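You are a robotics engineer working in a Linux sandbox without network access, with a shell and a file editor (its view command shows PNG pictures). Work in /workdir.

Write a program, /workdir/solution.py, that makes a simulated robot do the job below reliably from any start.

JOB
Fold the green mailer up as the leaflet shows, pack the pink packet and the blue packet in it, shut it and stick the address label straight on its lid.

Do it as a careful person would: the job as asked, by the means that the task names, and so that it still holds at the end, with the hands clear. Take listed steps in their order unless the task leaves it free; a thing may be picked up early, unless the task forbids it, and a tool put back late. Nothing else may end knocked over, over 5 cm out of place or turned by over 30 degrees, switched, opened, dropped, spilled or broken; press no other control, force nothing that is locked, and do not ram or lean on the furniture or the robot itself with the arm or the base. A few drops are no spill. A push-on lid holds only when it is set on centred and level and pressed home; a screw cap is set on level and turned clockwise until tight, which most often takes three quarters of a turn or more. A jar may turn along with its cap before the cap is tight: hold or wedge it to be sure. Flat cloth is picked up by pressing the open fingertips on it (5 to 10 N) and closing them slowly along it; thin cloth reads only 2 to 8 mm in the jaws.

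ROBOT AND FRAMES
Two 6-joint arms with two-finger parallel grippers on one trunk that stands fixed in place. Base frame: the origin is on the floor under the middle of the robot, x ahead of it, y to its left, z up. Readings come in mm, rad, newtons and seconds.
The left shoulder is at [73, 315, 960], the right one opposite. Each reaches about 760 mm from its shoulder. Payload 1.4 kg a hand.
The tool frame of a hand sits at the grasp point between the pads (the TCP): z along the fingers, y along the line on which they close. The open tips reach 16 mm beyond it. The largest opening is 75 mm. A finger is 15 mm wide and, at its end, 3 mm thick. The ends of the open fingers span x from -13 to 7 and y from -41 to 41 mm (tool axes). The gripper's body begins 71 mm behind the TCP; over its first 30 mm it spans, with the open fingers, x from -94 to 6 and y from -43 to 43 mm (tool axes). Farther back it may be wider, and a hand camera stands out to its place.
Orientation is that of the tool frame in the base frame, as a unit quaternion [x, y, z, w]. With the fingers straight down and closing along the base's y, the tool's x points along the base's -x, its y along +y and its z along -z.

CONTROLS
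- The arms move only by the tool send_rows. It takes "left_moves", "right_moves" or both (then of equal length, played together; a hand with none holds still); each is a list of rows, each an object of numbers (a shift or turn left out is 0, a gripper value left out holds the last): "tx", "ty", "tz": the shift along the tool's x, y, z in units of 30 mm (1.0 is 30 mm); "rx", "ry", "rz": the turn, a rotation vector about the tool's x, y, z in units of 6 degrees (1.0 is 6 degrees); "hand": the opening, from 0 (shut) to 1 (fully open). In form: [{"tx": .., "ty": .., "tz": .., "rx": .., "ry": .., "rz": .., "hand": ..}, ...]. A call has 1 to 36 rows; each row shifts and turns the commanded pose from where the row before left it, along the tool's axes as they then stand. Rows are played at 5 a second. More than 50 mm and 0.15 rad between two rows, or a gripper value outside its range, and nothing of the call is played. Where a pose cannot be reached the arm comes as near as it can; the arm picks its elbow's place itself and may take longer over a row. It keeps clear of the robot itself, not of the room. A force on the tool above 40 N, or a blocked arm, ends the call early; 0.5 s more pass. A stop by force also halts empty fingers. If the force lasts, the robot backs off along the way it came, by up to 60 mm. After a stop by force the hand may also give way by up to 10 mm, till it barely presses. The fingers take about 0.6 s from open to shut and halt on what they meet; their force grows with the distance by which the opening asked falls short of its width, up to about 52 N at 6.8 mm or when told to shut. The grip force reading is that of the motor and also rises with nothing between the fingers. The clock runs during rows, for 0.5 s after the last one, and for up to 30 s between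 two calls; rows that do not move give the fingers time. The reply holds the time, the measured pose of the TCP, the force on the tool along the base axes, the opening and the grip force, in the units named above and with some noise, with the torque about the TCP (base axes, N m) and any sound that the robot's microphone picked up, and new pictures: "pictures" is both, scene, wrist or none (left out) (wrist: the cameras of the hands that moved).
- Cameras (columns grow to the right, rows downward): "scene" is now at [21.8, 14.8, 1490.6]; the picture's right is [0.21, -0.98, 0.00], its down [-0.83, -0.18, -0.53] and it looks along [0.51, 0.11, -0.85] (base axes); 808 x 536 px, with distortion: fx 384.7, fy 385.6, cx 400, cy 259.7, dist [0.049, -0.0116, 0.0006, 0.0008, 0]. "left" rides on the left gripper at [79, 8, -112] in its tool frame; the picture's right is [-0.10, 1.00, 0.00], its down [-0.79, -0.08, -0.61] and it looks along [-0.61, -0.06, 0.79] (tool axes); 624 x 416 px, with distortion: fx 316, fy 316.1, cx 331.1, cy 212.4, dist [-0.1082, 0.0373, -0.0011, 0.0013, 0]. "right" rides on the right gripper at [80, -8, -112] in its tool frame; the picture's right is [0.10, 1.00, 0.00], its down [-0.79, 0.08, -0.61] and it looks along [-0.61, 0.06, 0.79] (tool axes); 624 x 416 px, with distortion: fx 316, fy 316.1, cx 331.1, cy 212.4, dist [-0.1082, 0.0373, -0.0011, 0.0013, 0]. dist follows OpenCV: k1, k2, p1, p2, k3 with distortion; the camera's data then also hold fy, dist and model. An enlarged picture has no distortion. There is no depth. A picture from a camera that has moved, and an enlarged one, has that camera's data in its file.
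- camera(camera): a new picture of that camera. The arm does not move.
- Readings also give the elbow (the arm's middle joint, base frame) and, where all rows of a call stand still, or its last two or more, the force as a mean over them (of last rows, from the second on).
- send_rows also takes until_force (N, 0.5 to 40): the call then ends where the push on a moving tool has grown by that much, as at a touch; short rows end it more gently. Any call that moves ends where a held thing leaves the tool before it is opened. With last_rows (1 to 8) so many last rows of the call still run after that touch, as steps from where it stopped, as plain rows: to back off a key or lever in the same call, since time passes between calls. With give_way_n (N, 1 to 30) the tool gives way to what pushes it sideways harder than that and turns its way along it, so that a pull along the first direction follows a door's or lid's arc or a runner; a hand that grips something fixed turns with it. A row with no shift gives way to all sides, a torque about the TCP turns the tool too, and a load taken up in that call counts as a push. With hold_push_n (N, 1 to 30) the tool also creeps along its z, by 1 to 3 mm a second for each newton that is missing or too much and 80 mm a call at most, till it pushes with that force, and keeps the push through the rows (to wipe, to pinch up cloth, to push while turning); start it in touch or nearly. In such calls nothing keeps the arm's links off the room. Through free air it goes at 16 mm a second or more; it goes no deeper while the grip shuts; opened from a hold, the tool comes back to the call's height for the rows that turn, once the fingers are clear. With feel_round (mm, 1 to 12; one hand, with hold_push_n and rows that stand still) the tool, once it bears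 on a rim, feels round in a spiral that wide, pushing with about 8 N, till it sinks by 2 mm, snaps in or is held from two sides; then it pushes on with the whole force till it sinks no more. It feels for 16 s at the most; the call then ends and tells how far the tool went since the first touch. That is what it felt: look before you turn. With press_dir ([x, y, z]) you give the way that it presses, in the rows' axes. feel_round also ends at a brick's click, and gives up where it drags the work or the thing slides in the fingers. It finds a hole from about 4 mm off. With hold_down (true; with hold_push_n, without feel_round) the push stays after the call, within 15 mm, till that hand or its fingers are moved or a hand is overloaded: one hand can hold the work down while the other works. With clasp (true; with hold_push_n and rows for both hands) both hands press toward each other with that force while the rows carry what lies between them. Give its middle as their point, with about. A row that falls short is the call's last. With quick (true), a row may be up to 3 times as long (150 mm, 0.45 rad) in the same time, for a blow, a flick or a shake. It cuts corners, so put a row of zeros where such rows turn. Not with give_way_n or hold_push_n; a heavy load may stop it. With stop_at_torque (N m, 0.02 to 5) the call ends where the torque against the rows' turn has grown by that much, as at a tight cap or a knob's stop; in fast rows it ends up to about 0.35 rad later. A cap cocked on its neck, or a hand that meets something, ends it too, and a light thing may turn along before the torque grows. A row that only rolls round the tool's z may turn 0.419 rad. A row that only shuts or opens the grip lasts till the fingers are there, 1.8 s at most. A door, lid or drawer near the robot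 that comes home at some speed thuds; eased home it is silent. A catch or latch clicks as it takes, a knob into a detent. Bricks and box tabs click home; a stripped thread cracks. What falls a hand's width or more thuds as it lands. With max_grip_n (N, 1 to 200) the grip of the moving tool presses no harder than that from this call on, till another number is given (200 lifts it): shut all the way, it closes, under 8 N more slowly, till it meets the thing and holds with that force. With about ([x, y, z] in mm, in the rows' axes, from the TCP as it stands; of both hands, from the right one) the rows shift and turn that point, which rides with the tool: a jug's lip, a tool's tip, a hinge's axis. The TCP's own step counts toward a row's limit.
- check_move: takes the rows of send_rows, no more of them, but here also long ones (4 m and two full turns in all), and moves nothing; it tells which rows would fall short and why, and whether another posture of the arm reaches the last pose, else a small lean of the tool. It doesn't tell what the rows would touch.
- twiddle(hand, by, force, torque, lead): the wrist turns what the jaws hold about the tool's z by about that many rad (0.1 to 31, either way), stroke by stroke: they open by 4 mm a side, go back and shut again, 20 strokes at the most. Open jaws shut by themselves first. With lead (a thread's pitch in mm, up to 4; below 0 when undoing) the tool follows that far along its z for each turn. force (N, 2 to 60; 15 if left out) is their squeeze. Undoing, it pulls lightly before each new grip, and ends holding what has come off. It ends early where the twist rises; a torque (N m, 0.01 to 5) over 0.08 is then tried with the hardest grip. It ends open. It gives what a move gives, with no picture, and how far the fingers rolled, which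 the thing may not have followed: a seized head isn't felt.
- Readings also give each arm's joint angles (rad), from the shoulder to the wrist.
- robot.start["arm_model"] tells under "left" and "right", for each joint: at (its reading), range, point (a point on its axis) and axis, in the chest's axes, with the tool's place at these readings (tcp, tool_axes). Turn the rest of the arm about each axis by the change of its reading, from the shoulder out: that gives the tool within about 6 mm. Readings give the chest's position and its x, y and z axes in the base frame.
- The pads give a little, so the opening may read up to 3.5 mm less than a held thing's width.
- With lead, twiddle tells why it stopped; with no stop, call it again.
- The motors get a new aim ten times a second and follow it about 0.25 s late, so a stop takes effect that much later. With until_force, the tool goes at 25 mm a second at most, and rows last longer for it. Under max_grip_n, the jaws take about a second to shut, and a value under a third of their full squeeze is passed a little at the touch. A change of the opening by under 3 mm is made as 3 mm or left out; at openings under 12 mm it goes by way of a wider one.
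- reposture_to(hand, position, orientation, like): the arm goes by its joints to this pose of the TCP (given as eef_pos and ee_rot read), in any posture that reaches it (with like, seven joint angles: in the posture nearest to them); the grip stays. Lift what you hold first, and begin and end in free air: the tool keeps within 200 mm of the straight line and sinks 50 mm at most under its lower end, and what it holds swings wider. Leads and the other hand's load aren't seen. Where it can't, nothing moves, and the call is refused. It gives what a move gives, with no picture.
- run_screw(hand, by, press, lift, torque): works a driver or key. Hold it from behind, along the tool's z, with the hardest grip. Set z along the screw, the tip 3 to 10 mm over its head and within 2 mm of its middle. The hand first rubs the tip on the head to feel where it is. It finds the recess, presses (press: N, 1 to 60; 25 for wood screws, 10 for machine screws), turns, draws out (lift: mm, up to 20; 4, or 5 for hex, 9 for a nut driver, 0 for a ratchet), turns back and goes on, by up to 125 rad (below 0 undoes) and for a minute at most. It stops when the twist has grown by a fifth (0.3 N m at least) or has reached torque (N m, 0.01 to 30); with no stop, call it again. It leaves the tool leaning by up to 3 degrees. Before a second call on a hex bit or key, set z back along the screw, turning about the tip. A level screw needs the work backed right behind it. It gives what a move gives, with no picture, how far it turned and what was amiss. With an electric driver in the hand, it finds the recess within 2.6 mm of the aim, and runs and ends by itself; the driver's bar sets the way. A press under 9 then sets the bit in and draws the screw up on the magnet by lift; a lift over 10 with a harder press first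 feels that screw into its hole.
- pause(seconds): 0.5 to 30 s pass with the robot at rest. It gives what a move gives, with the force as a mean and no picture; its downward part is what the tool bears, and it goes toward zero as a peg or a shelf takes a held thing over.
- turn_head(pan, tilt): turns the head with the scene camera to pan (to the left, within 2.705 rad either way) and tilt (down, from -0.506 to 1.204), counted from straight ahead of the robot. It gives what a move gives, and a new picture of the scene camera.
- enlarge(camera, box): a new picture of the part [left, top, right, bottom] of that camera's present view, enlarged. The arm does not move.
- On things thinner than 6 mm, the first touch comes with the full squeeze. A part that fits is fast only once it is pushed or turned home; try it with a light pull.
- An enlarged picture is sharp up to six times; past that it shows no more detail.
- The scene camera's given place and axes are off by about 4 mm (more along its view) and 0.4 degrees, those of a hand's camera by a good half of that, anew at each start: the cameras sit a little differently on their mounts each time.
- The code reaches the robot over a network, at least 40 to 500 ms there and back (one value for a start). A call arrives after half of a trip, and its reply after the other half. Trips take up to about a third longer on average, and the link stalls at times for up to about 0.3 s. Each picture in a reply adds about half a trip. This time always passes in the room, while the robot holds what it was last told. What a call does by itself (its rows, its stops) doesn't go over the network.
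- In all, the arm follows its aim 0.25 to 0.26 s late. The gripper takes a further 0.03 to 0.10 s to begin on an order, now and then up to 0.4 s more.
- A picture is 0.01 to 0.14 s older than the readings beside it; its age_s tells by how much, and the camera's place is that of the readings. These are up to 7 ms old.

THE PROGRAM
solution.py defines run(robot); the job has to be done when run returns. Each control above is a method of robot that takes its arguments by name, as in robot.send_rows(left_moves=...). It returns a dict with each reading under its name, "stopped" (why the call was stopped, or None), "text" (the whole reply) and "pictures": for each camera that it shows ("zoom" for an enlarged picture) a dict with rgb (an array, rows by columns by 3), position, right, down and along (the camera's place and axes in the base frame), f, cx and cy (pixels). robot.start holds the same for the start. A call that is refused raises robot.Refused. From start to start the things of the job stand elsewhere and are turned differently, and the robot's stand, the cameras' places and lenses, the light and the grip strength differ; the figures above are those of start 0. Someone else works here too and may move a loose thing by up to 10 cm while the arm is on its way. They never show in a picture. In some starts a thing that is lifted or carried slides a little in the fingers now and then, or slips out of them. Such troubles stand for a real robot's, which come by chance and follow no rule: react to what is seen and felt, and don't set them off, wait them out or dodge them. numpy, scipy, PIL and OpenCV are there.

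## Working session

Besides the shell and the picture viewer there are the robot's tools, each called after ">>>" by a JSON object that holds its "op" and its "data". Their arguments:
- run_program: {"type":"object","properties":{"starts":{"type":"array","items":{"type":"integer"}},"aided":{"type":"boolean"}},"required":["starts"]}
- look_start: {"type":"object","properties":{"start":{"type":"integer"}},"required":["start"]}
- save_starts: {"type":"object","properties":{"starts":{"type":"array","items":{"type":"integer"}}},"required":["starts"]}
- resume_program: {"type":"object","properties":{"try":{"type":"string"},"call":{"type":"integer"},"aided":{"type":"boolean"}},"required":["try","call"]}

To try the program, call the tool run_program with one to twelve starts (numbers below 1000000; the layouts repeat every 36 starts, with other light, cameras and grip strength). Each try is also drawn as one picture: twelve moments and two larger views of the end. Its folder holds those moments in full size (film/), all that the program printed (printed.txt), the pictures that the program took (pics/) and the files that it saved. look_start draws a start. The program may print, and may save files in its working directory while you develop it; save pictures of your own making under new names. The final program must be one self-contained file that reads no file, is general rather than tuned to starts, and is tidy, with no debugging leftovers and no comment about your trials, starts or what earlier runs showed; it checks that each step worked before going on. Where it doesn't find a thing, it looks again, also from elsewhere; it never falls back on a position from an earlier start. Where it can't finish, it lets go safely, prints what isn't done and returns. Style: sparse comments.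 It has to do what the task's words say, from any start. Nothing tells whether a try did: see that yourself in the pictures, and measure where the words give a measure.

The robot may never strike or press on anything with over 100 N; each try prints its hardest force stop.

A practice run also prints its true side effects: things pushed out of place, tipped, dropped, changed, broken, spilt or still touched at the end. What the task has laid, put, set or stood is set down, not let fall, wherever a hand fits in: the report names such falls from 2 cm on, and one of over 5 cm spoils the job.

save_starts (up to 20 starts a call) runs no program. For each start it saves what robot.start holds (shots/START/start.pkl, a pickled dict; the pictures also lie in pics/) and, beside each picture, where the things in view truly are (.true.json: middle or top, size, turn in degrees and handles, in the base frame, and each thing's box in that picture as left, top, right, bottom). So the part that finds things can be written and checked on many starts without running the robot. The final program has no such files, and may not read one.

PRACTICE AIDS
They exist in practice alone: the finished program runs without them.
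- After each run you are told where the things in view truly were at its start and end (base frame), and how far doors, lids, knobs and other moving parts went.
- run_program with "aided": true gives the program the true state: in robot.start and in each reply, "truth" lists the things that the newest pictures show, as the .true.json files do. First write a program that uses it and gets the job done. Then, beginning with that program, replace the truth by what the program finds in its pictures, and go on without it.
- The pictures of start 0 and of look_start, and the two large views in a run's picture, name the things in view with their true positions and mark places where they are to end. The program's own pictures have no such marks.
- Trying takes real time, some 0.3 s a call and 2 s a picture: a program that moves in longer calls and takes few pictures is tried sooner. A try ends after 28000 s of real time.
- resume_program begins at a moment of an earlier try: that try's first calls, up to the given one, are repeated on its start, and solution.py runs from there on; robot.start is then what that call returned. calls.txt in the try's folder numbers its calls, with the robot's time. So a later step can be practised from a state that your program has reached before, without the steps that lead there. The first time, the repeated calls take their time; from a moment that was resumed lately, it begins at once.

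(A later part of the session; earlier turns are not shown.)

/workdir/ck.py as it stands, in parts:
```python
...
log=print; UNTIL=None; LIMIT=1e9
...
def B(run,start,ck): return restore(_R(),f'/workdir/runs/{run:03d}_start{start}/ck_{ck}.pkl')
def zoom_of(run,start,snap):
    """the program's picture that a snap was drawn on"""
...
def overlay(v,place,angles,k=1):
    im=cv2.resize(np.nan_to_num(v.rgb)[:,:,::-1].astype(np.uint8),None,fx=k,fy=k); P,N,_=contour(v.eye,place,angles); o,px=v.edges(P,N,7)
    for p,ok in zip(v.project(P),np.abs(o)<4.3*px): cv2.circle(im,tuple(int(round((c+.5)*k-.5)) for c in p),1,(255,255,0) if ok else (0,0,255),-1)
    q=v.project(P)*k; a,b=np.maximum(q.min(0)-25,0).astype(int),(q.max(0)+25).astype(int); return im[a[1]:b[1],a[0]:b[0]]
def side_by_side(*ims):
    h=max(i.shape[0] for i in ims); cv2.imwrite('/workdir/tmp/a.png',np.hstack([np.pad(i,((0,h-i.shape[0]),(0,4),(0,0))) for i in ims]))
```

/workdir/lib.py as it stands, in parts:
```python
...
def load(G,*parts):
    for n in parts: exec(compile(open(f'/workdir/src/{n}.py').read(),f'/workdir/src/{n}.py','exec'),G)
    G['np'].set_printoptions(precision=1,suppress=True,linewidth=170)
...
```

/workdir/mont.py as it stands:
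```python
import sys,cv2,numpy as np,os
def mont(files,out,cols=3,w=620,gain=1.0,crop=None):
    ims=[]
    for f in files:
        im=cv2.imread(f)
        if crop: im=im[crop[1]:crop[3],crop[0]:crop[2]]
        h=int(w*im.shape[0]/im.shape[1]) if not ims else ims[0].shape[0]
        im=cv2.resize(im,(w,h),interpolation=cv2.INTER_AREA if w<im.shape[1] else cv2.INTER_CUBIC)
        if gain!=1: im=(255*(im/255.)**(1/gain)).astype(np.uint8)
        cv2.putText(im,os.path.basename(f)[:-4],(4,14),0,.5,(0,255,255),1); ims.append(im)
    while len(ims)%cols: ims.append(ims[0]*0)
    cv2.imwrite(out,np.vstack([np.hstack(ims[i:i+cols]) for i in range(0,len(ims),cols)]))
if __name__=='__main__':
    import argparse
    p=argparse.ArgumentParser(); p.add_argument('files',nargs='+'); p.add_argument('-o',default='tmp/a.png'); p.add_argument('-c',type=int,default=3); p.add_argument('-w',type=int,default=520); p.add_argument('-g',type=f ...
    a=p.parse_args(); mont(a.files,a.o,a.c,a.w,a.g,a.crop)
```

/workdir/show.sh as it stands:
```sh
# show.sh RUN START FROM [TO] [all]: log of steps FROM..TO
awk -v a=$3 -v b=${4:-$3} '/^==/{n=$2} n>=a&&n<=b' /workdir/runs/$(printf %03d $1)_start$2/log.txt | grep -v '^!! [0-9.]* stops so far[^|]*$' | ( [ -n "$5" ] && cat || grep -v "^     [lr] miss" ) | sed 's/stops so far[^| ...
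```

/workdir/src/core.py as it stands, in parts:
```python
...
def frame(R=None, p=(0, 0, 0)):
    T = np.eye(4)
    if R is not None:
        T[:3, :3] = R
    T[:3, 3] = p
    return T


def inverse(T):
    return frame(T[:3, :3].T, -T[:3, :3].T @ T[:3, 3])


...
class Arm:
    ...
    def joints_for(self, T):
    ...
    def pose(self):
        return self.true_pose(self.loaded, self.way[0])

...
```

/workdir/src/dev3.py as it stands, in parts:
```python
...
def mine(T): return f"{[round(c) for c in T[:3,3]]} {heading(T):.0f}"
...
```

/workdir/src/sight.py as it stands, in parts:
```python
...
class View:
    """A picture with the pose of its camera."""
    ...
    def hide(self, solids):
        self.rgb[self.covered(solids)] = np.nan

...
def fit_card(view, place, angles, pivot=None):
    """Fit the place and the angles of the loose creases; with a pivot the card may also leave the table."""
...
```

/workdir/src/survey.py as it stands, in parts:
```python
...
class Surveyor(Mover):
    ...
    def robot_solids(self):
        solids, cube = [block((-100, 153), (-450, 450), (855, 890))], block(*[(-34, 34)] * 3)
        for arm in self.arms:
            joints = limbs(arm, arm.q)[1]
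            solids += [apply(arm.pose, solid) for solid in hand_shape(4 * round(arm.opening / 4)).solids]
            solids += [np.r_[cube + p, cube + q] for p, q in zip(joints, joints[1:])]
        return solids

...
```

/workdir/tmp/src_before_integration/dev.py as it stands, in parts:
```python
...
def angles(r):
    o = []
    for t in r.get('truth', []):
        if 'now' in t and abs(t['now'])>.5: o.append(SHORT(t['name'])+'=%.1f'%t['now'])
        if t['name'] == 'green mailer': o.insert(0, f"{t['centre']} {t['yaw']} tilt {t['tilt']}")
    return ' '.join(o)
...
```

```bash
cd /workdir; W=140 sh show.sh 83 12 20 20 all | sed 's/Lw=10. Rw=10. //'; for s in 13 15 21 19; do grep -m1 -A60 "tuck the lid" runs/083_start$s/log.txt | grep -v " miss " | head -11 | sed 's/Lw=10. Rw=10. //; s/ open.*//' | cut -c1-100; done
```

```text
== 20 tuck the lid in | call 633 t 1495.8 real 3729 cpu 67
  plan shut the lid [19, 21, -29, 58, 13, 99] {}
     r miss [ 2.9  1.  -0. ] F [0. 0. 0.] extra [ 0.6 -0.1] read [1.4 0.2 0.5]
     r miss [ 0.4  1.7 -0.1] F [ 0.3  0.  -0. ] extra [0.5 0.2] read [2.3 1.4 0.8]
     r miss [-1.   1.3  1. ] F [0.7 0.1 0. ] extra [-0.1  0.5] read [ 1.3  2.1 -0.1]
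     r miss [-0.2  2.9  1.1] F [1.  0.1 0. ] extra [-0.2  0.3] read [1.1 1.3 0. ]
     l miss [-0.4 -2.8  1.3] F [0. 0. 0.] extra [-0.] read [-2.1 -0.8 -2.1]
     r miss [-0.8 -3.   0.9] F [1.7 0.1 0. ] extra [-0.7 -0.1] read [ 2.9  1.4 -0.6]
     l miss [-2.8 -3.8  1.7] F [ 0.4 -0.  -0. ] extra [-0.4] read [-4.  -0.6 -5.5]
     r miss [-1.8 -1.8  0.4] F [1.7 0.1 0. ] extra [-1.7 -0.4] read [ 1.4  0.8 -0.1]
     l miss [-0.6 -8.1  3. ] F [ 0.4 -0.  -0. ] extra [-0.5] read [-2.2 -0.1 -2.7]
     r miss [-1.7 -2.3 -0.1] F [1.7 0.1 0. ] extra [-2.7 -0.8] read [0.7 0.4 0.9]
     l miss [-0.3 -9.1  3.6] F [ 0.4 -0.  -0. ] extra [-0.5] read [-1.4 -0.4 -4. ]
     r miss [-1.7 -1.9  0.3] F [1.7 0.1 0. ] extra [-3.6 -1.1] read [ 0.2 -0.3  1.2]
     l miss [ 1.7 -9.1  3.5] F [ 0.4 -0.  -0. ] extra [-0.3] read [ 0.2 -0.1 -0.8]
     r miss [-1.9 -0.9  0.5] F [1.7 0.1 0. ] extra [-4.  -1.3] read [0.8 0.3 0.4]
     l miss [ 0.3 -9.3  4. ] F [ 0.4 -0.  -0. ] extra [-0.3] read [-4.2 -1.1 -5.2]
     r miss [-2.2  0.2 -0. ] F [1.7 0.1 0. ] extra [-4.  -1.4] read [0.4 0.2 0.3]
     l miss [ 0.5 -9.3  3.9] F [ 0.4 -0.  -0. ] extra [-0.2] read [-1.4 -0.7 -1.7]
* s127 tuck [384, -191, 741] -80 lid=48 tuck=78 open [0.0, 54.3]
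     r miss [-3.3  2.8  0.9] F [2.4 0.2 0. ] extra [-1.2  0. ] read [ 3.1  1.2 -0. ]
     l miss [-5.  -3.5  2.8] F [ 1.1 -0.  -0. ] extra [-0.6] read [ 1.  -0.1  2. ]
     r miss [-3.2  1.1  1.1] F [2.4 0.2 0. ] extra [-2.5 -0.2] read [ 2.7 -1.9 -1.1]
     l miss [-4.2 -6.9  3.8] F [ 1.1 -0.  -0. ] extra [-1.1] read [-2.5 -0.3 -2.3]
     r miss [-3.1  0.3  1.1] F [2.4 0.2 0. ] extra [-3.8 -0.5] read [ 2.1 -0.1 -1.1]
     l miss [ -0.1 -10.1   4.9] F [ 1.1 -0.  -0. ] extra [-1.2] read [-0.9 -0.4 -1.3]
     r miss [ 1.6 -2.9  0. ] F [3.1 0.3 0. ] extra [-3.7 -0.9] read [2.5 0.5 0.1]
     l miss [-2.6 -9.4  4.9] F [ 1.9 -0.  -0. ] extra [-1.5] read [ 1.  -1.4  0.7]
     r miss [ 0.5 -4.4 -0.2] F [3.1 0.3 0. ] extra [-4.  -1.7] read [1.  1.5 1.3]
     l miss [-2.2 -8.4  5.4] F [ 1.9 -0.  -0. ] extra [-1.8] read [-1.7 -0.5 -2.7]
     r miss [ 0.  -2.9  0.2] F [3.1 0.3 0. ] extra [-4.  -2.4] read [ 1.6 -0.5  0.3]
     l miss [ -0.5 -10.1   6.7] F [ 1.9 -0.  -0. ] extra [-1.8] read [ 2.9 -0.4  2.7]
     r miss [-1.1 -1.4  0.2] F [3.1 0.3 0. ] extra [-4.  -2.8] read [ 2.1 -0.8 -1.4]
     l miss [ 0.  -9.7  6.7] F [ 1.9 -0.  -0. ] extra [-1.8] read [ 2.1 -0.2  1.3]
* s128 tuck [394, -188, 741] -78 lid=54 tuck=80 open [0.0, 57.4]
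     r miss [-5.3  2.3  0.5] F [4.1 0.4 0. ] extra [-1.4 -0.4] read [ 5.3 -0.4  0.1]
     l miss [-3.6 -5.8  6.1] F [ 3.1 -0.  -0. ] extra [-0.4] read [5.1 0.7 5.1]
     r miss [-5.3  2.1 -0.2] F [4.1 0.4 0. ] extra [-2.9 -0.9] read [ 3.2  0.6 -0.2]
     l miss [-3.  -7.9  4. ] F [ 3.1 -0.  -0. ] extra [-0.8] read [2.8 0.8 0.1]
     r miss [-4.4  1.1  0.1] F [4.1 0.4 0. ] extra [-4.  -1.4] read [-0.5  1.9  0.7]
     l miss [-2.8 -6.3  4.1] F [ 3.1 -0.  -0. ] extra [-1.2] read [2.2 0.6 0.8]
     r miss [ 0.6 -3.4 -0.3] F [4.  2.1 0. ] extra [-4.  -2.4] read [-0.3  2.7  0.3]
     l miss [-3.8 -6.3  3.2] F [ 2.8 -0.  -0. ] extra [-1.6] read [0.3 1.  0.1]
     r miss [ 0.4 -3.4 -0.4] F [4.  2.1 0. ] extra [-4.  -3.5] read [ 0.9 -0.  -0.3]
     l miss [-4.3 -4.8  3.5] F [ 2.8 -0.  -0. ] extra [-2.2] read [ 0.4  0.2 -0.2]
     r miss [ 0.7 -3.7 -0.3] F [4.  2.1 0. ] extra [-4. -4.] read [ 2.8  0.2 -0.1]
     l miss [-3.4 -4.6  2.6] F [ 2.8 -0.  -0. ] extra [-2.6] read [-1.9 -0.1 -2.7]
     r miss [-0.9 -1.9 -0.6] F [4.  2.1 0. ] extra [-4. -4.] read [ 2.1  0.7 -0. ]
     l miss [-0.8 -5.1  2.9] F [ 2.8 -0.  -0. ] extra [-2.7] read [4.4 1.8 4.5]
     r miss [-0.9 -1.3 -0.6] F [4.  2.1 0. ] extra [-4. -4.] read [1.2 0.4 0.5]
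     l miss [ 0.5 -3.7  2. ] F [ 2.8 -0.  -0. ] extra [-2.6] read [-0.6  0.3 -1.2]
* s129 tuck [394, -187, 741] -78 Rw=103 lid=58 open [0.0, 40.9]
     r miss [-2.3  0.1  0.2] F [4.  3.2 0. ] extra [-0.6 -0.4] read [2.1 1.2 0.4]
     l miss [-1.3 -3.8  4.2] F [ 2.8 -0.  -0. ] extra [-0.2] read [4.2 0.5 2.2]
     r miss [-1.8 -1.1  0.7] F [4.  3.2 0. ] extra [-1.3 -1.2] read [ 1.9  1.  -0.7]
     l miss [-0.7 -4.2  2.4] F [ 2.8 -0.  -0. ] extra [-0.2] read [ 0.2 -1.5 -3.7]
     r miss [-1.9 -1.1  0.3] F [4.  3.2 0. ] extra [-2.1 -2. ] read [ 2.7  1.5 -0.4]
     l miss [-2.1 -4.9  2.9] F [ 2.8 -0.  -0. ] extra [-0.5] read [3.2 0.1 3.1]
     r miss [-1.9 -1.  -0.2] F [4.  3.2 0. ] extra [-2.8 -2.8] read [2.4 2.1 0.1]
     l miss [-2.3 -3.6  1.9] F [ 2.8 -0.  -0. ] extra [-0.8] read [ 1.9  1.8 -0.6]
     r miss [-1.5 -1.9 -0.5] F [4.  3.2 0. ] extra [-3.6 -3.8] read [2.2 1.8 1.1]
     l miss [-2.6 -5.7  2.9] F [ 2.8 -0.  -0. ] extra [-1.1] read [3.6 0.8 2.2]
     r miss [-1.2 -2.2  0.7] F [4.  3.2 0. ] extra [-4. -4.] read [ 2.6  0.4 -1.4]
     l miss [-1.2 -6.6  2.1] F [ 2.8 -0.  -0. ] extra [-1.3] read [4.3 0.9 4.9]
* s130 tuck [393, -187, 741] -77 Rw=103 lid=62 open [0.0, 40.9]
     r miss [-2.1 -2.1  0.5] F [4.1 3.6 0. ] extra [-0.9 -1.3] read [ 2.7  2.3 -0.6]
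     l miss [-2.7 -4.   2.8] F [ 3.2 -0.  -0. ] extra [-0.3] read [4.3 0.1 2.9]
     r miss [-1.9 -2.7  0.5] F [4.1 3.6 0. ] extra [-1.9 -2.8] read [ 3.1  1.9 -1.2]
     l miss [-3.2 -3.9  2. ] F [ 3.2 -0.  -0. ] extra [-0.7] read [-0.4 -0.7 -3.1]
     r miss [-2.  -2.7  0.2] F [4.1 3.6 0. ] extra [-2.9 -4. ] read [ 4.2  0.9 -0.4]
     l miss [-2.6 -4.1  1.6] F [ 3.2 -0.  -0. ] extra [-1.1] read [2.4 0.8 0.9]
     r miss [-2.4 -2.1  0.9] F [4.1 3.6 0. ] extra [-3.9 -4. ] read [1.2 0.5 0.1]
     l miss [-2.7 -4.2  1.9] F [ 3.2 -0.  -0. ] extra [-1.4] read [2.8 0.6 2.7]
     r miss [-0.1 -3.7  0. ] F [4.1 3.6 0. ] extra [-4. -4.] read [ 0.8  1.3 -0.7]
     l miss [-2.  -4.7  2. ] F [ 3.2 -0.  -0. ] extra [-1.6] read [1.9 1.1 0.9]
     r miss [-0.2 -3.7  0.7] F [4.1 3.6 0. ] extra [-4. -4.] read [ 0.3 -0.   0. ]
     l miss [-2.6 -3.4  1.4] F [ 3.2 -0.  -0. ] extra [-2.] read [1.8 1.4 0.7]
* s131 tuck [393, -187, 741] -77 Rw=103 lid=69 open [0.0, 38.1]
     r miss [-0.7 -3.4  1.2] F [4.1 3.8 0. ] extra [-0.8 -1.7] read [ 1.9  2.5 -0.3]
     l miss [-3.2 -3.1  2.5] F [ 3.4 -0.  -0. ] extra [-0.4] read [ 3.9 -0.5  2.3]
     r miss [-1.4 -2.8  1.1] F [4.1 3.8 0. ] extra [-1.6 -3.2] read [ 3.6  1.2 -0.8]
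     l miss [-2.9 -3.1  0.8] F [ 3.4 -0.  -0. ] extra [-0.8] read [3.1 1.1 0.2]
     r miss [-0.5 -3.6  0.6] F [4.1 3.8 0. ] extra [-2.4 -4. ] read [ 2.   1.1 -0.9]
     l miss [-3.3 -4.1  2.4] F [ 3.4 -0.  -0. ] extra [-1.2] read [2.8 0.6 2.1]
     r miss [-0.7 -3.4  0.9] F [4.1 3.8 0. ] extra [-3.2 -4. ] read [ 1.   1.2 -0.7]
     l miss [-2.7 -3.8  0.8] F [ 3.4 -0.  -0. ] extra [-1.5] read [ 1.4  0.5 -1.4]
     r miss [ 0.1 -3.5  0.7] F [4.1 3.8 0. ] extra [-3.8 -4. ] read [ 1.5  1.7 -0.6]
     l miss [-3.1 -2.4  2. ] F [ 3.4 -0.  -0. ] extra [-1.9] read [3.9 1.6 3.2]
     r miss [ 1.2 -4.2  0.2] F [4.1 3.8 0. ] extra [-4. -4.] read [ 1.1  1.6 -0.4]
     l miss [-1.  -4.6  1.5] F [ 3.4 -0.  -0. ] extra [-2.] read [2.2 0.9 0.2]
* s132 tuck [393, -187, 741] -77 Rw=103 lid=74 tuck=82 open [0.0, 41.2]
* s133 free [393, -187, 741] -77 Rw=103 lid=72 tuck=62 open [0.0, 56.3]
     r miss [-14.5  -6.    2.6] F [ 3.8 -1.1 -0. ] extra [-3.2  1.3] read [ 2.1 -0.5  1.6]
     r miss [-14.   -5.8   1.6] F [ 3.8 -1.1 -0. ] extra [-6.   2.5] read [ 0.1 -1.3 -0.4]
     r miss [-3.9  1.5  0.6] F [ 3.8 -1.1 -0. ] extra [-6.   4.1] read [-0.   1.3  0.8]
     r miss [-0.4  0.6  1.1] F [ 3.9 -0.7 -0. ] extra [-6.   4.4] read [ 2.3  0.  -0.2]
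     r miss [-0.6 -1.5  1.3] F [ 4.  -0.3 -0. ] extra [-5.9  4.1] read [ 4.4 -2.5 -0.7]
     r miss [3.6 2.1 0.4] F [ 4.  -0.1 -0. ] extra [-4.7  3.8] read [ 7.  -0.7  0.5]
     r miss [3.8 2.3 1. ] F [ 4.  -0.1 -0. ] extra [-3.6  3.5] read [ 9.4 -3.3  0.1]
     r miss [3.9 2.5 2.2] F [ 4.  -0.1 -0. ] extra [-2.5  3.2] read [10.  -3.5  0.6]
     r miss [4.2 2.7 0.9] F [ 4.  -0.1 -0. ] extra [-1.2  2.9] read [10.2 -3.1  0.1]
     r miss [3.5 2.3 2.1] F [ 4.  -0.1 -0. ] extra [-0.2  2.7] read [10.2 -3.6  1.2]
     r miss [3.4 1.9 1.7] F [ 4.  -0.1 -0. ] extra [0.9 2.4] read [13.2 -6.1  0.2]
* s134 down [390, -188, 741] -80 Rw=103 lid=87 tuck=48 open [0.0, 56.6]
* s135 pressed [390, -188, 741] -80 Rw=103 lid=87 tuck=48 open [0.0, 56.6]
  home [-1.  3. -2.] [-5. -1. 19.]
  look s136 225 92 [395, -186, 740] -80 true [393, -188, 741] -80 Rw=103(90) lid=54(90) tuck=55(90)
== 21 tuck the lid in | call 676 t 1365.8 real 3443 cpu 95
  plan shut the lid [18, 20, -26, 58, 14, 99] {}
* s138 tuck [392, -195, 741] -79 Lt=86 lid=46 tuck=76
* s139 tuck [404, -192, 741] -78 lid=52 tuck=84
* s140 tuck [404, -192, 741] -78 lid=56 tuck=95
* s141 tuck [405, -192, 741] -78 lid=61
* s142 tuck [404, -192, 741] -77 lid=68 tuck=83
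* s143 tuck [405, -191, 741] -77 Rw=102 lid=72 tuck=83
* s144 free [402, -192, 741] -78 Rw=102 lid=70 tuck=60
== 21 tuck the lid in | call 734 t 1512.6 real 3723 cpu 80
  plan shut the lid [20, 34, -25, 58, 13, 99] {}
* s148 tuck [374, -187, 741] -79 lid=45 tuck=81
* s149 tuck [384, -186, 741] -77 lid=51 tuck=86
* s150 tuck [384, -187, 741] -76 Rw=102 lid=57 tuck=94
* s151 tuck [385, -186, 741] -76 Rw=102 lid=61
* s152 tuck [385, -187, 741] -76 Rw=102 lid=65
== 20 tuck the lid in | call 695 t 1340.4 real 3367 cpu 77
  plan shut the lid [21, 30, -28, 58, 13, 99] {}
* s139 tuck [384, -189, 741] -77 lid=46 tuck=77
* s140 tuck [392, -188, 741] -76 lid=52 tuck=84
* s141 tuck [393, -188, 741] -75 Rw=102 lid=58
* s142 tuck [392, -188, 741] -75 Rw=102 lid=60
* s143 tuck [392, -189, 741] -75 Rw=102 lid=65 tuck=95
== 20 tuck the lid in | call 642 t 1485.0 real 3688 cpu 82
  plan shut the lid [22, 20, -27, 47, 16, 36] {}
* s131 tuck [410, -24, 741] -76 lid=46 tuck=77
* s132 tuck [415, -21, 741] -76 lid=51
* s133 tuck [415, -20, 741] -75 lid=55 tuck=101
* s134 tuck [414, -20, 741] -75 lid=60 tuck=104
```

```bash
cd /workdir && python3 mont.py $(ls runs/083_start12/s*_tuck.jpg | head -6) -c 3 -w 450
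```

```text
(no output)
```

View /workdir/tmp/a.png

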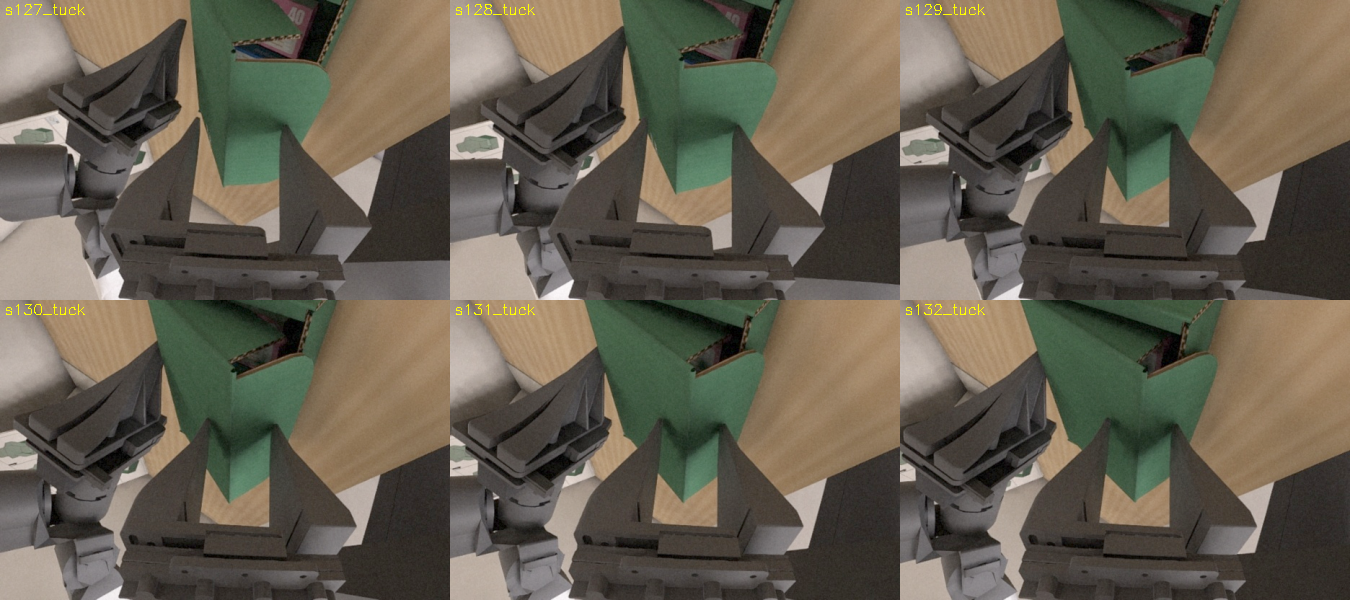

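```bash
cd /workdir && sed -n '1,70p' src/sight.py | grep -n "class View" -A32 | head -50; cat lib.py | head -30; grep -n "look\|glance" runs/083_start12/log.txt | tail -6 | cut -c1-140
```

```text
35:class View:
36-    """A picture with the pose of its camera."""
37-
38-    def __init__(self, picture, correction):
39-        axes = Rotation.from_matrix(np.transpose([picture[axis] for axis in ("right", "down", "along")])).as_matrix()
40-        self.correction, self.pose = correction, correction @ frame(axes, picture["position"])
41-        self.eye = self.pose[:3, 3]
42-        self.focus, self.centre = np.array([picture["f"], picture.get("fy", picture["f"])]), (picture["cx"], picture["cy"])
43-        self.lens = picture.get("dist", np.zeros(5))
44-        self.rgb = cv2.GaussianBlur(np.float32(picture["rgb"]), (0, 0), 0.7)
45-
46-    def project(self, points):
47-        local = apply(inverse(self.pose), points)
48-        x, y = np.moveaxis(np.clip(local[..., :2] / np.maximum(local[..., 2:], 1), -1.5, 1.5), -1, 0)
49-        r, (k1, k2, p1, p2) = x * x + y * y, self.lens[:4]
50-        scale = 1 + r * (k1 + k2 * r) + 2 * (p1 * y + p2 * x)
51-        return np.float32(np.stack([x * scale + p2 * r, y * scale + p1 * r], -1) * self.focus + self.centre)
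52-
53-    def sample(self, points):
54-        """The colours at a grid of points; not a number where they are hidden or out of view."""
55-        return cv2.remap(self.rgb, self.project(points), None, cv2.INTER_LINEAR, borderValue=[np.nan] * 3)
56-
57-    def covered(self, solids):
58-        mask = np.zeros(self.rgb.shape[:2], np.uint8)
59-        for points in solids:
60-            if ((points - self.eye) @ self.pose[:3, 2]).min() > 30:
61-                cv2.fillConvexPoly(mask, cv2.convexHull(self.project(points).astype(np.int32)), 1)
62-        return cv2.dilate(mask, np.ones((11, 11))) > 0
63-
64-    def hide(self, solids):
65-        self.rgb[self.covered(solids)] = np.nan
66-
67-    @cached_property
import os,sys,json,glob,pickle,time
def load(G,*parts):
    for n in parts: exec(compile(open(f'/workdir/src/{n}.py').read(),f'/workdir/src/{n}.py','exec'),G)
    G['np'].set_printoptions(precision=1,suppress=True,linewidth=170)
def truth(i):
    o={}
    for f in glob.glob(f'/workdir/shots/{i%36}/pics/*.true.json'):
        d=json.load(open(f))
        for t in (d if isinstance(d,list) else d.get('things',d)): o[t['name']]=t
    return o
def pic(f):
    import cv2
    d=json.load(open(f[:-4]+'.json')); d['rgb']=cv2.imread(f)[:,:,::-1]; return d
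322:  look s121 330 11 [374, 168, 740] -93 true [374, 163, 741] -93 Lw=56 lid=-32 tuck=55
325:  glance s122 192 7 [374, 169, 740] -92 true [374, 163, 741] -93 
326:  glance s123 192 4 [397, -191, 740] -87 true [395, -194, 742] -87 
330:  look s126 281 7 [383, -191, 740] -80 true [381, -192, 741] -80 Rw=103 lid=15 tuck=55(58)
437:  look s136 225 92 [395, -186, 740] -80 true [393, -188, 741] -80 Rw=103(90) lid=54(90) tuck=55(90)
448:  glance s142 190 87 [394, -185, 740] -80 true [393, -188, 741] -80 Lw=103(90) Rw=103(90) lid=54(90) tuck=55(90)
```

```bash
cd /workdir && cat >> ck.py <<'E'
def hand_pic(b,arm,run,start,snap):
    """a hand's picture as a View; sets the arm's joints from it"""
    p=zoom_of(run,start,snap); s=pickle.load(open(f'/workdir/shots/{start%36}/start.pkl','rb')); n=arm.name
    cam=inverse(frame(Rotation.from_quat(s[n+'_ee_rot']).as_matrix(),s[n+'_eef_pos']))@View(s['pictures'][n],np.eye(4)).pose
    arm.read=View(p,np.eye(4)).pose@inverse(cam); arm.q=arm.aim=arm.joints_for(arm.read); arm.lead=np.zeros(6)
    return View(p,arm.pose@arm.mount@inverse(arm.read))
E
cat > tmp/t1.py <<'E'
exec(open('/workdir/ck.py').read())
ims=[]
for st,ck,s0 in((12,20,127),(15,21,148),(19,20,131)):
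    b=B(83,st,ck); place=b.place; L=open(f'/workdir/runs/083_start{st}/log.txt').read().split('\n'); row=[]
    for k,(lid,tuck) in enumerate([(43,82),(46,100),(53,111),(58,111)]):
        v=hand_pic(b,b.right,83,st,s0+k); b.right.opening=55 if k<2 else 41; v.hide(b.robot_solids())
        f=fit_card(v,place,{**b.angles,'lid':lid,'tuck':tuck}); f=fit_card(v,f.place,f.angles); place=f.place
        print(st,mine(f.place),round(f.angles['lid']),round(f.angles['tuck']),f.agreed,f.missed,[l[11:70] for l in L if l.startswith(f'* s{s0+k}')])
        if k==2: ims.append(cv2.resize(overlay(v,f.place,f.angles),(440,400)))
side_by_side(*ims)
E
python3 tmp/t1.py
```

```text
12 [385, -187, 740] -79 48 75 144 6 [' [384, -191, 741] -80 Lw=103 Rw=103 lid=48 tuck=78 open [0.']
12 [396, -186, 740] -77 55 77 135 7 [' [394, -188, 741] -78 Lw=103 Rw=103 lid=54 tuck=80 open [0.']
12 [395, -181, 740] -76 59 89 155 7 [' [394, -187, 741] -78 Rw=103 lid=58 open [0.0, 40.9]']
12 [383, -141, 740] -76 68 116 125 87 [' [393, -187, 741] -77 Rw=103 lid=62 open [0.0, 40.9]']
15 [383, -189, 740] -78 46 80 124 24 [' [374, -187, 741] -79 Lw=103 Rw=102 lid=45 tuck=81 open [0.']
15 [393, -186, 740] -76 53 85 121 23 [' [384, -186, 741] -77 Lw=103 Rw=102 lid=51 tuck=86 open [0.']
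15 [370, -118, 740] -72 60 126 135 124 [' [384, -187, 741] -76 Rw=102 lid=57 tuck=94 open [0.0, 43.5']
15 [373, -130, 740] -71 65 120 131 113 [' [385, -186, 741] -76 Rw=102 lid=61 open [0.0, 42.8]']
19 [412, -29, 740] -76 48 77 137 5 [' [410, -24, 741] -76 Lw=103 Rw=102 lid=46 tuck=77 open [0.0']
19 [417, -26, 740] -75 52 90 126 3 [' [415, -21, 741] -76 Lw=103 Rw=102 lid=51 open [0.0, 58.1]']
19 [406, 21, 740] -76 63 118 136 84 [' [415, -20, 741] -75 Lw=103 Rw=102 lid=55 tuck=101 open [0.']
19 [403, 23, 740] -76 69 98 141 70 [' [414, -20, 741] -75 Lw=103 Rw=102 lid=60 tuck=104 open [0.']
```

View /workdir/tmp/a.png

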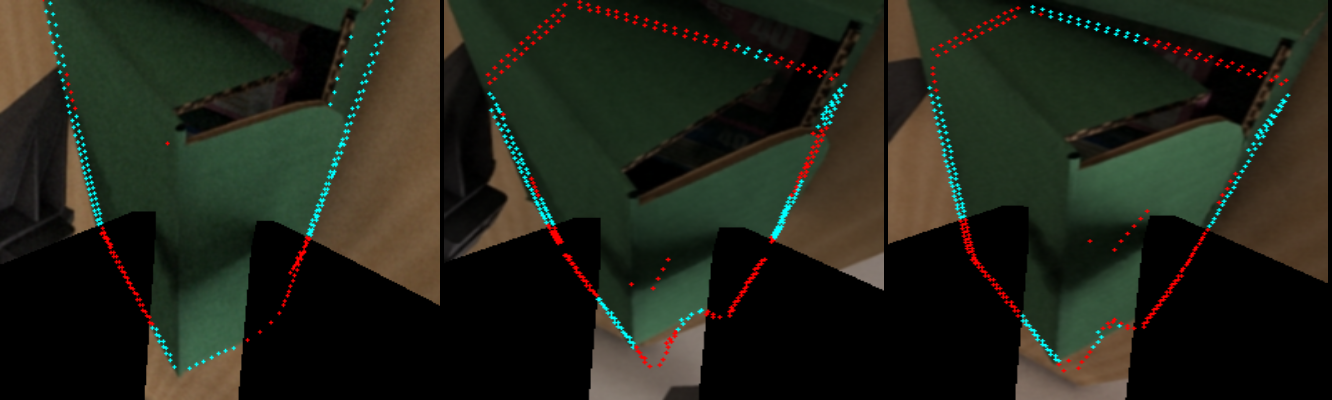

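```bash
cd /workdir && W=150 sh show.sh 83 16 14 16 | grep -v "  look\|^  File\|\^\^"; W=150 sh show.sh 83 14 10 11 | tail -22 | grep -v "  look"; W=170 sh show.sh 83 18 18 18 | head -3; grep "^==" runs/083_start20/log.txt | cut -d'|' -f1 | tr '\n' ' '; W=150 sh show.sh 83 19 21 23 | sed 's/Lw=10. Rw=10. //'; grep -h "seat" runs/083_start*/log.txt | tr -d '\n' | tr -s ' '
```

```text
== 14 pack the pink packet | call 469 t 971.4 real 2307 cpu 87
  find s091 pink [415, 415, 749] 170 1.62 true [418, 415, 749] -9
  find s092 pink [415, 415, 749] 170 1.62 true [418, 415, 749] -9
  plan carry the pink packet [-1, 180, 0, 21, 11, 6, 29] {}
  hover s093 pink [415, 413, 749] 170 1.50 true [418, 415, 749] -9
!! 998.2 stopped in row 4 (left hand): the held thing left the tool
FAILED the pink packet is not in the fingers
* s094 failed [410, -34, 741] -93 lid=-29 open [11.7, 0.0]
== 15 pack the pink packet | call 489 t 1007.5 real 2370 cpu 89
  find s097 pink [355, 355, 749] 170 0.00 true [413, -57, 752] -4
  find s098 pink [415, -59, 749] 175 1.24 true [413, -57, 752] -4
  find s099 pink [416, -59, 749] 177 1.22 true [413, -57, 752] -4
  elsewhere carry the pink packet -9.0 8.0 [23. 31. 15.]
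  plan move the box [1, 0, 0, 0, 0, 0] {}
  glance s100 120 9 [407, -36, 740] -94 true [410, -34, 741] -93 
  plan carry the pink packet [1, 180, 0, 29, 13, 4, 29] {}
  hover s102 pink [446, -19, 749] 147 0.00 true [399, 11, 752] 14
FAILED the pink packet was moved
* s103 failed [389, 31, 741] -75 lid=-29 open [34.0, 67.9]
== 16 pack the pink packet | call 516 t 1051.5 real 2452 cpu 93
  find s106 pink [400, 1, 749] -153 0.95 true [399, 11, 752] 14
  find s107 pink [399, 9, 749] 13 1.24 true [399, 11, 752] 14
  find s108 pink [399, 9, 749] 15 1.23 true [399, 11, 752] 14
CRASH 4, in best
    settings, least = choose(partial(make, *way), self.room, ranges, others)
    fit = least_squares(misfit, np.clip(x, 1.001, 1.999), bounds=(1, 2), diff_step=0.004, max_nfev=20, ftol=0.02, xtol=0.003)
    return func(*args, **kwargs)
    result = trf(vector_fun.fun, vector_fun.jac, x0, f0, J0, lb, ub, ftol, xtol,
                 gtol, max_nfev, x_scale, loss_function, tr_solver,
                 tr_options.copy(), verbose, callback=callback_wrapped)
    return trf_bounds(
        fun, jac, x0, f0, J0, lb, ub, ftol, xtol, gtol, max_nfev, x_scale,
        loss_function, tr_solver, tr_options, verbose, callback=callback)
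    f_augmented[:m] = f
ValueError: could not broadcast input array from shape (73,) into shape (89,)

  glance s081 190 6 [370, 3, 740] -91 true [366, 3, 741] -91 Lbe=82 Lfe=86(90) Rbe=84 Rfe=86(91) Ro=32 back=81 lid=-35
  plan roll a side wall [19, -25, 20, 35, 0, 89] {}
  glance s083 334 10 [389, 59, 740] -73 true [385, 60, 741] -73 Lbe=82 Lfe=86(90) Rbe=84 Rfe=86(91) Ro=32 back=80 lid=-35
* s084 up [385, 60, 741] -73 Lbe=82 Lfe=86 Ri=8 Rt=9 back=80 open [0.0, 69.6]
* s085 over [385, 60, 741] -73 Lbe=82 Lfe=86 Rbe=94 Ri=16 Rt=70 back=81 open [0.0, 69.6]
* s086 rolled [385, 60, 741] -73 Lbe=82 Lfe=86 Ri=52 back=84 open [0.0, 37.7]
!! 882.0 stopped in row 10 (left hand): the force on the tool passed its limit at 40 N (the readings are from after the stop)
FAILED a hand was stopped
* s087 failed [386, 60, 742] -74 Lbe=82 Lfe=85 Ri=105 Rt=75 back=84 open [0.0, 8.5]
== 11 lock the right side | call 460 t 894.3 real 2033 cpu 66
  plan roll a side wall [19, -25, 20, 35, 0, 90] {}
  glance s089 339 14 [390, 58, 740] -74 true [386, 59, 741] -74 Lbe=82 Lfe=85(90) Rbe=90(80) Rfe=90(80) Ri=103(96) Rt=77(101) back=84
* s090 up [386, 59, 741] -74 Lbe=82 Lfe=85 Ri=102 Rt=77 back=84 open [0.0, 72.2]
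* s091 over [386, 59, 741] -74 Lbe=82 Lfe=85 Ri=102 Rt=77 back=84 open [0.0, 69.2]
* s092 rolled [386, 59, 741] -74 Lbe=82 Lfe=85 Ri=102 Rt=77 back=84 open [0.0, 37.7]
!! 930.9 heard: click, click
* s093 squeezed [387, 58, 741] -74 Lbe=82 Lfe=85 Ri=94 Rt=86 open [0.0, 8.9]
  seat 18 [-1.  1. -4.] [-4. -2. 23.]
* s094 clicked [387, 58, 741] -74 Lbe=82 Lfe=85 Ri=94 Rt=86 open [0.0, 9.2]
== 18 crease the right wing | call 622 t 1245.6 real 2871 cpu 142
  plan crease a flap of the lid [2, 71, 16, -19, 30, 97, 193, 31, 33] {'left fingers': (-4, 5), 'right joints': (-2, 1), 'hands': (-25, 3), 'commands': (-11, 3)}
    joints right [0.33, 1.15, 0.49, 1.3, 0.74, -0.6]
== 0 find the things  == 1 lay the blank out  == 2 lift the front wall  == 3 lift the front wall  == 4 raise the front wall  == 5 raise the back wall  == 6 fold the left back ear  == 7 fold the left front ear  == 8 fold the right back ear  == 9 fold the right front ear  == 10 bend the right side up  == 11 lock the right side  == 12 bend the left side up  == 13 lock the left side  == 14 pack the pink packet  == 15 pack the blue packet  == 16 crease the right wing  == 17 crease the left wing  == 18 crease the tuck flap  == 19 fold the right wing in  == 20 fold the left wing in  == 21 fold the left wing in  == 22 fold the left wing in  == 23 fold the left wing in  == 24 fold the left wing in  == 21 take the label | call 720 t 1598.3 real 3981 cpu 84
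  find s141 label [441, -364, 815] -90 1.22 true [436, -360, 815] -90
  plan stick the label on [-1, 5, 27, 40, 39, 0, 75] {}
  find s142 label at [440, -367, 815] -90 0.92 true [436, -360, 815] -90
* s143 around [402, -28, 741] -77 Rw=102 open [0.0, 41.1]
* s144 peeled [402, -28, 741] -77 Rw=102 open [0.0, 0.2]
  peel [ 1. -1.  2.] [-1.  0.  1.]
== 22 stick the label on | call 733 t 1625.0 real 4036 cpu 85
  plan lay the label [40, 39, -1, 75] {}
  find s145 label at [421, -353, 815] -102 0.00 true [412, -44, 886] -70 tilt 52
  glance s146 163 68 [404, -30, 740] -77 true [402, -28, 741] -77 Rw=102(90)
* s147 over [402, -28, 741] -77 open [0.0, 0.0]
* s148 laid [401, -26, 744] -77 tilt 2 open [0.0, 0.0]
* s149 freed [400, -27, 741] -77 open [0.0, 12.1]
  look s150 250 35 [403, -32, 740] -76 true [400, -27, 741] -77 
== 23 rub the label down | call 757 t 1675.1 real 4186 cpu 86
  find s151 label at [409, -47, 804] -75 0.94 true [404, -44, 804] -76 tilt 2
  plan rub the label down [35, 0, 90] {}
UNTIL
 seat 18 [-5. -1. -5.] [-2. -2. 21.] seat 18 [ 2. 1. -3.] [-1. -0. 20.] seat 18 [-1. -1. -3.] [-4. -2. 21.] seat 18 [-7. -1. -3.] [-0. -0. 18.] seat 18 [-1. 1. -4.] [-4. -2. 23.] seat 18 [-5. 1. -4.] [-4. 2. 21.] seat 18 [ 2. -2. -3.] [-1. -2. 21.] seat 18 [-3. 0. -6.] [ 0. -1. 19.] seat 18 [ 0. -2. -4.] [ 0. -0. 17.] seat 18 [ 3. 1. -3.] [-4. 1. 21.] seat 18 [-7. 4. -4.] [-2. -0. 21.] seat 18 [-3. 0. -4.] [-5. 3. 24.] seat 18 [ 2. -1. -3.] [-2. 2. 19.] seat 23 [ 3. 1. -1.] [-2. 2. 24.] seat 27 [5. 1. 2.] [-2. 3. 28.] seat 18 [ 4. 0. -3.] [-6. 2. 22.] seat 18 [-4. -0. -4.] [-3. -0. 19.] seat 18 [-5. 2. -4.] [ 0. 0. 17.] seat 18 [-2. 0. -4.] [-0. -2. 17.] seat 18 [-1. 1. -2.] [ 1. -1. 18.] seat 18 [ 0. 0. -4.] [-3. -1. 22.] seat 18 [-5. 4. -3.] [ 1. 1. 16.] seat 18 [-4. -0. -3.]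 [-2. -0. 20.] seat 18 [-1. 2. -4.] [-2. 2. 17.] seat 18 [-0. 1. -3.] [-6. -1. 20.] seat 18 [-1. 2. -5.] [-4. 2. 20.]
```

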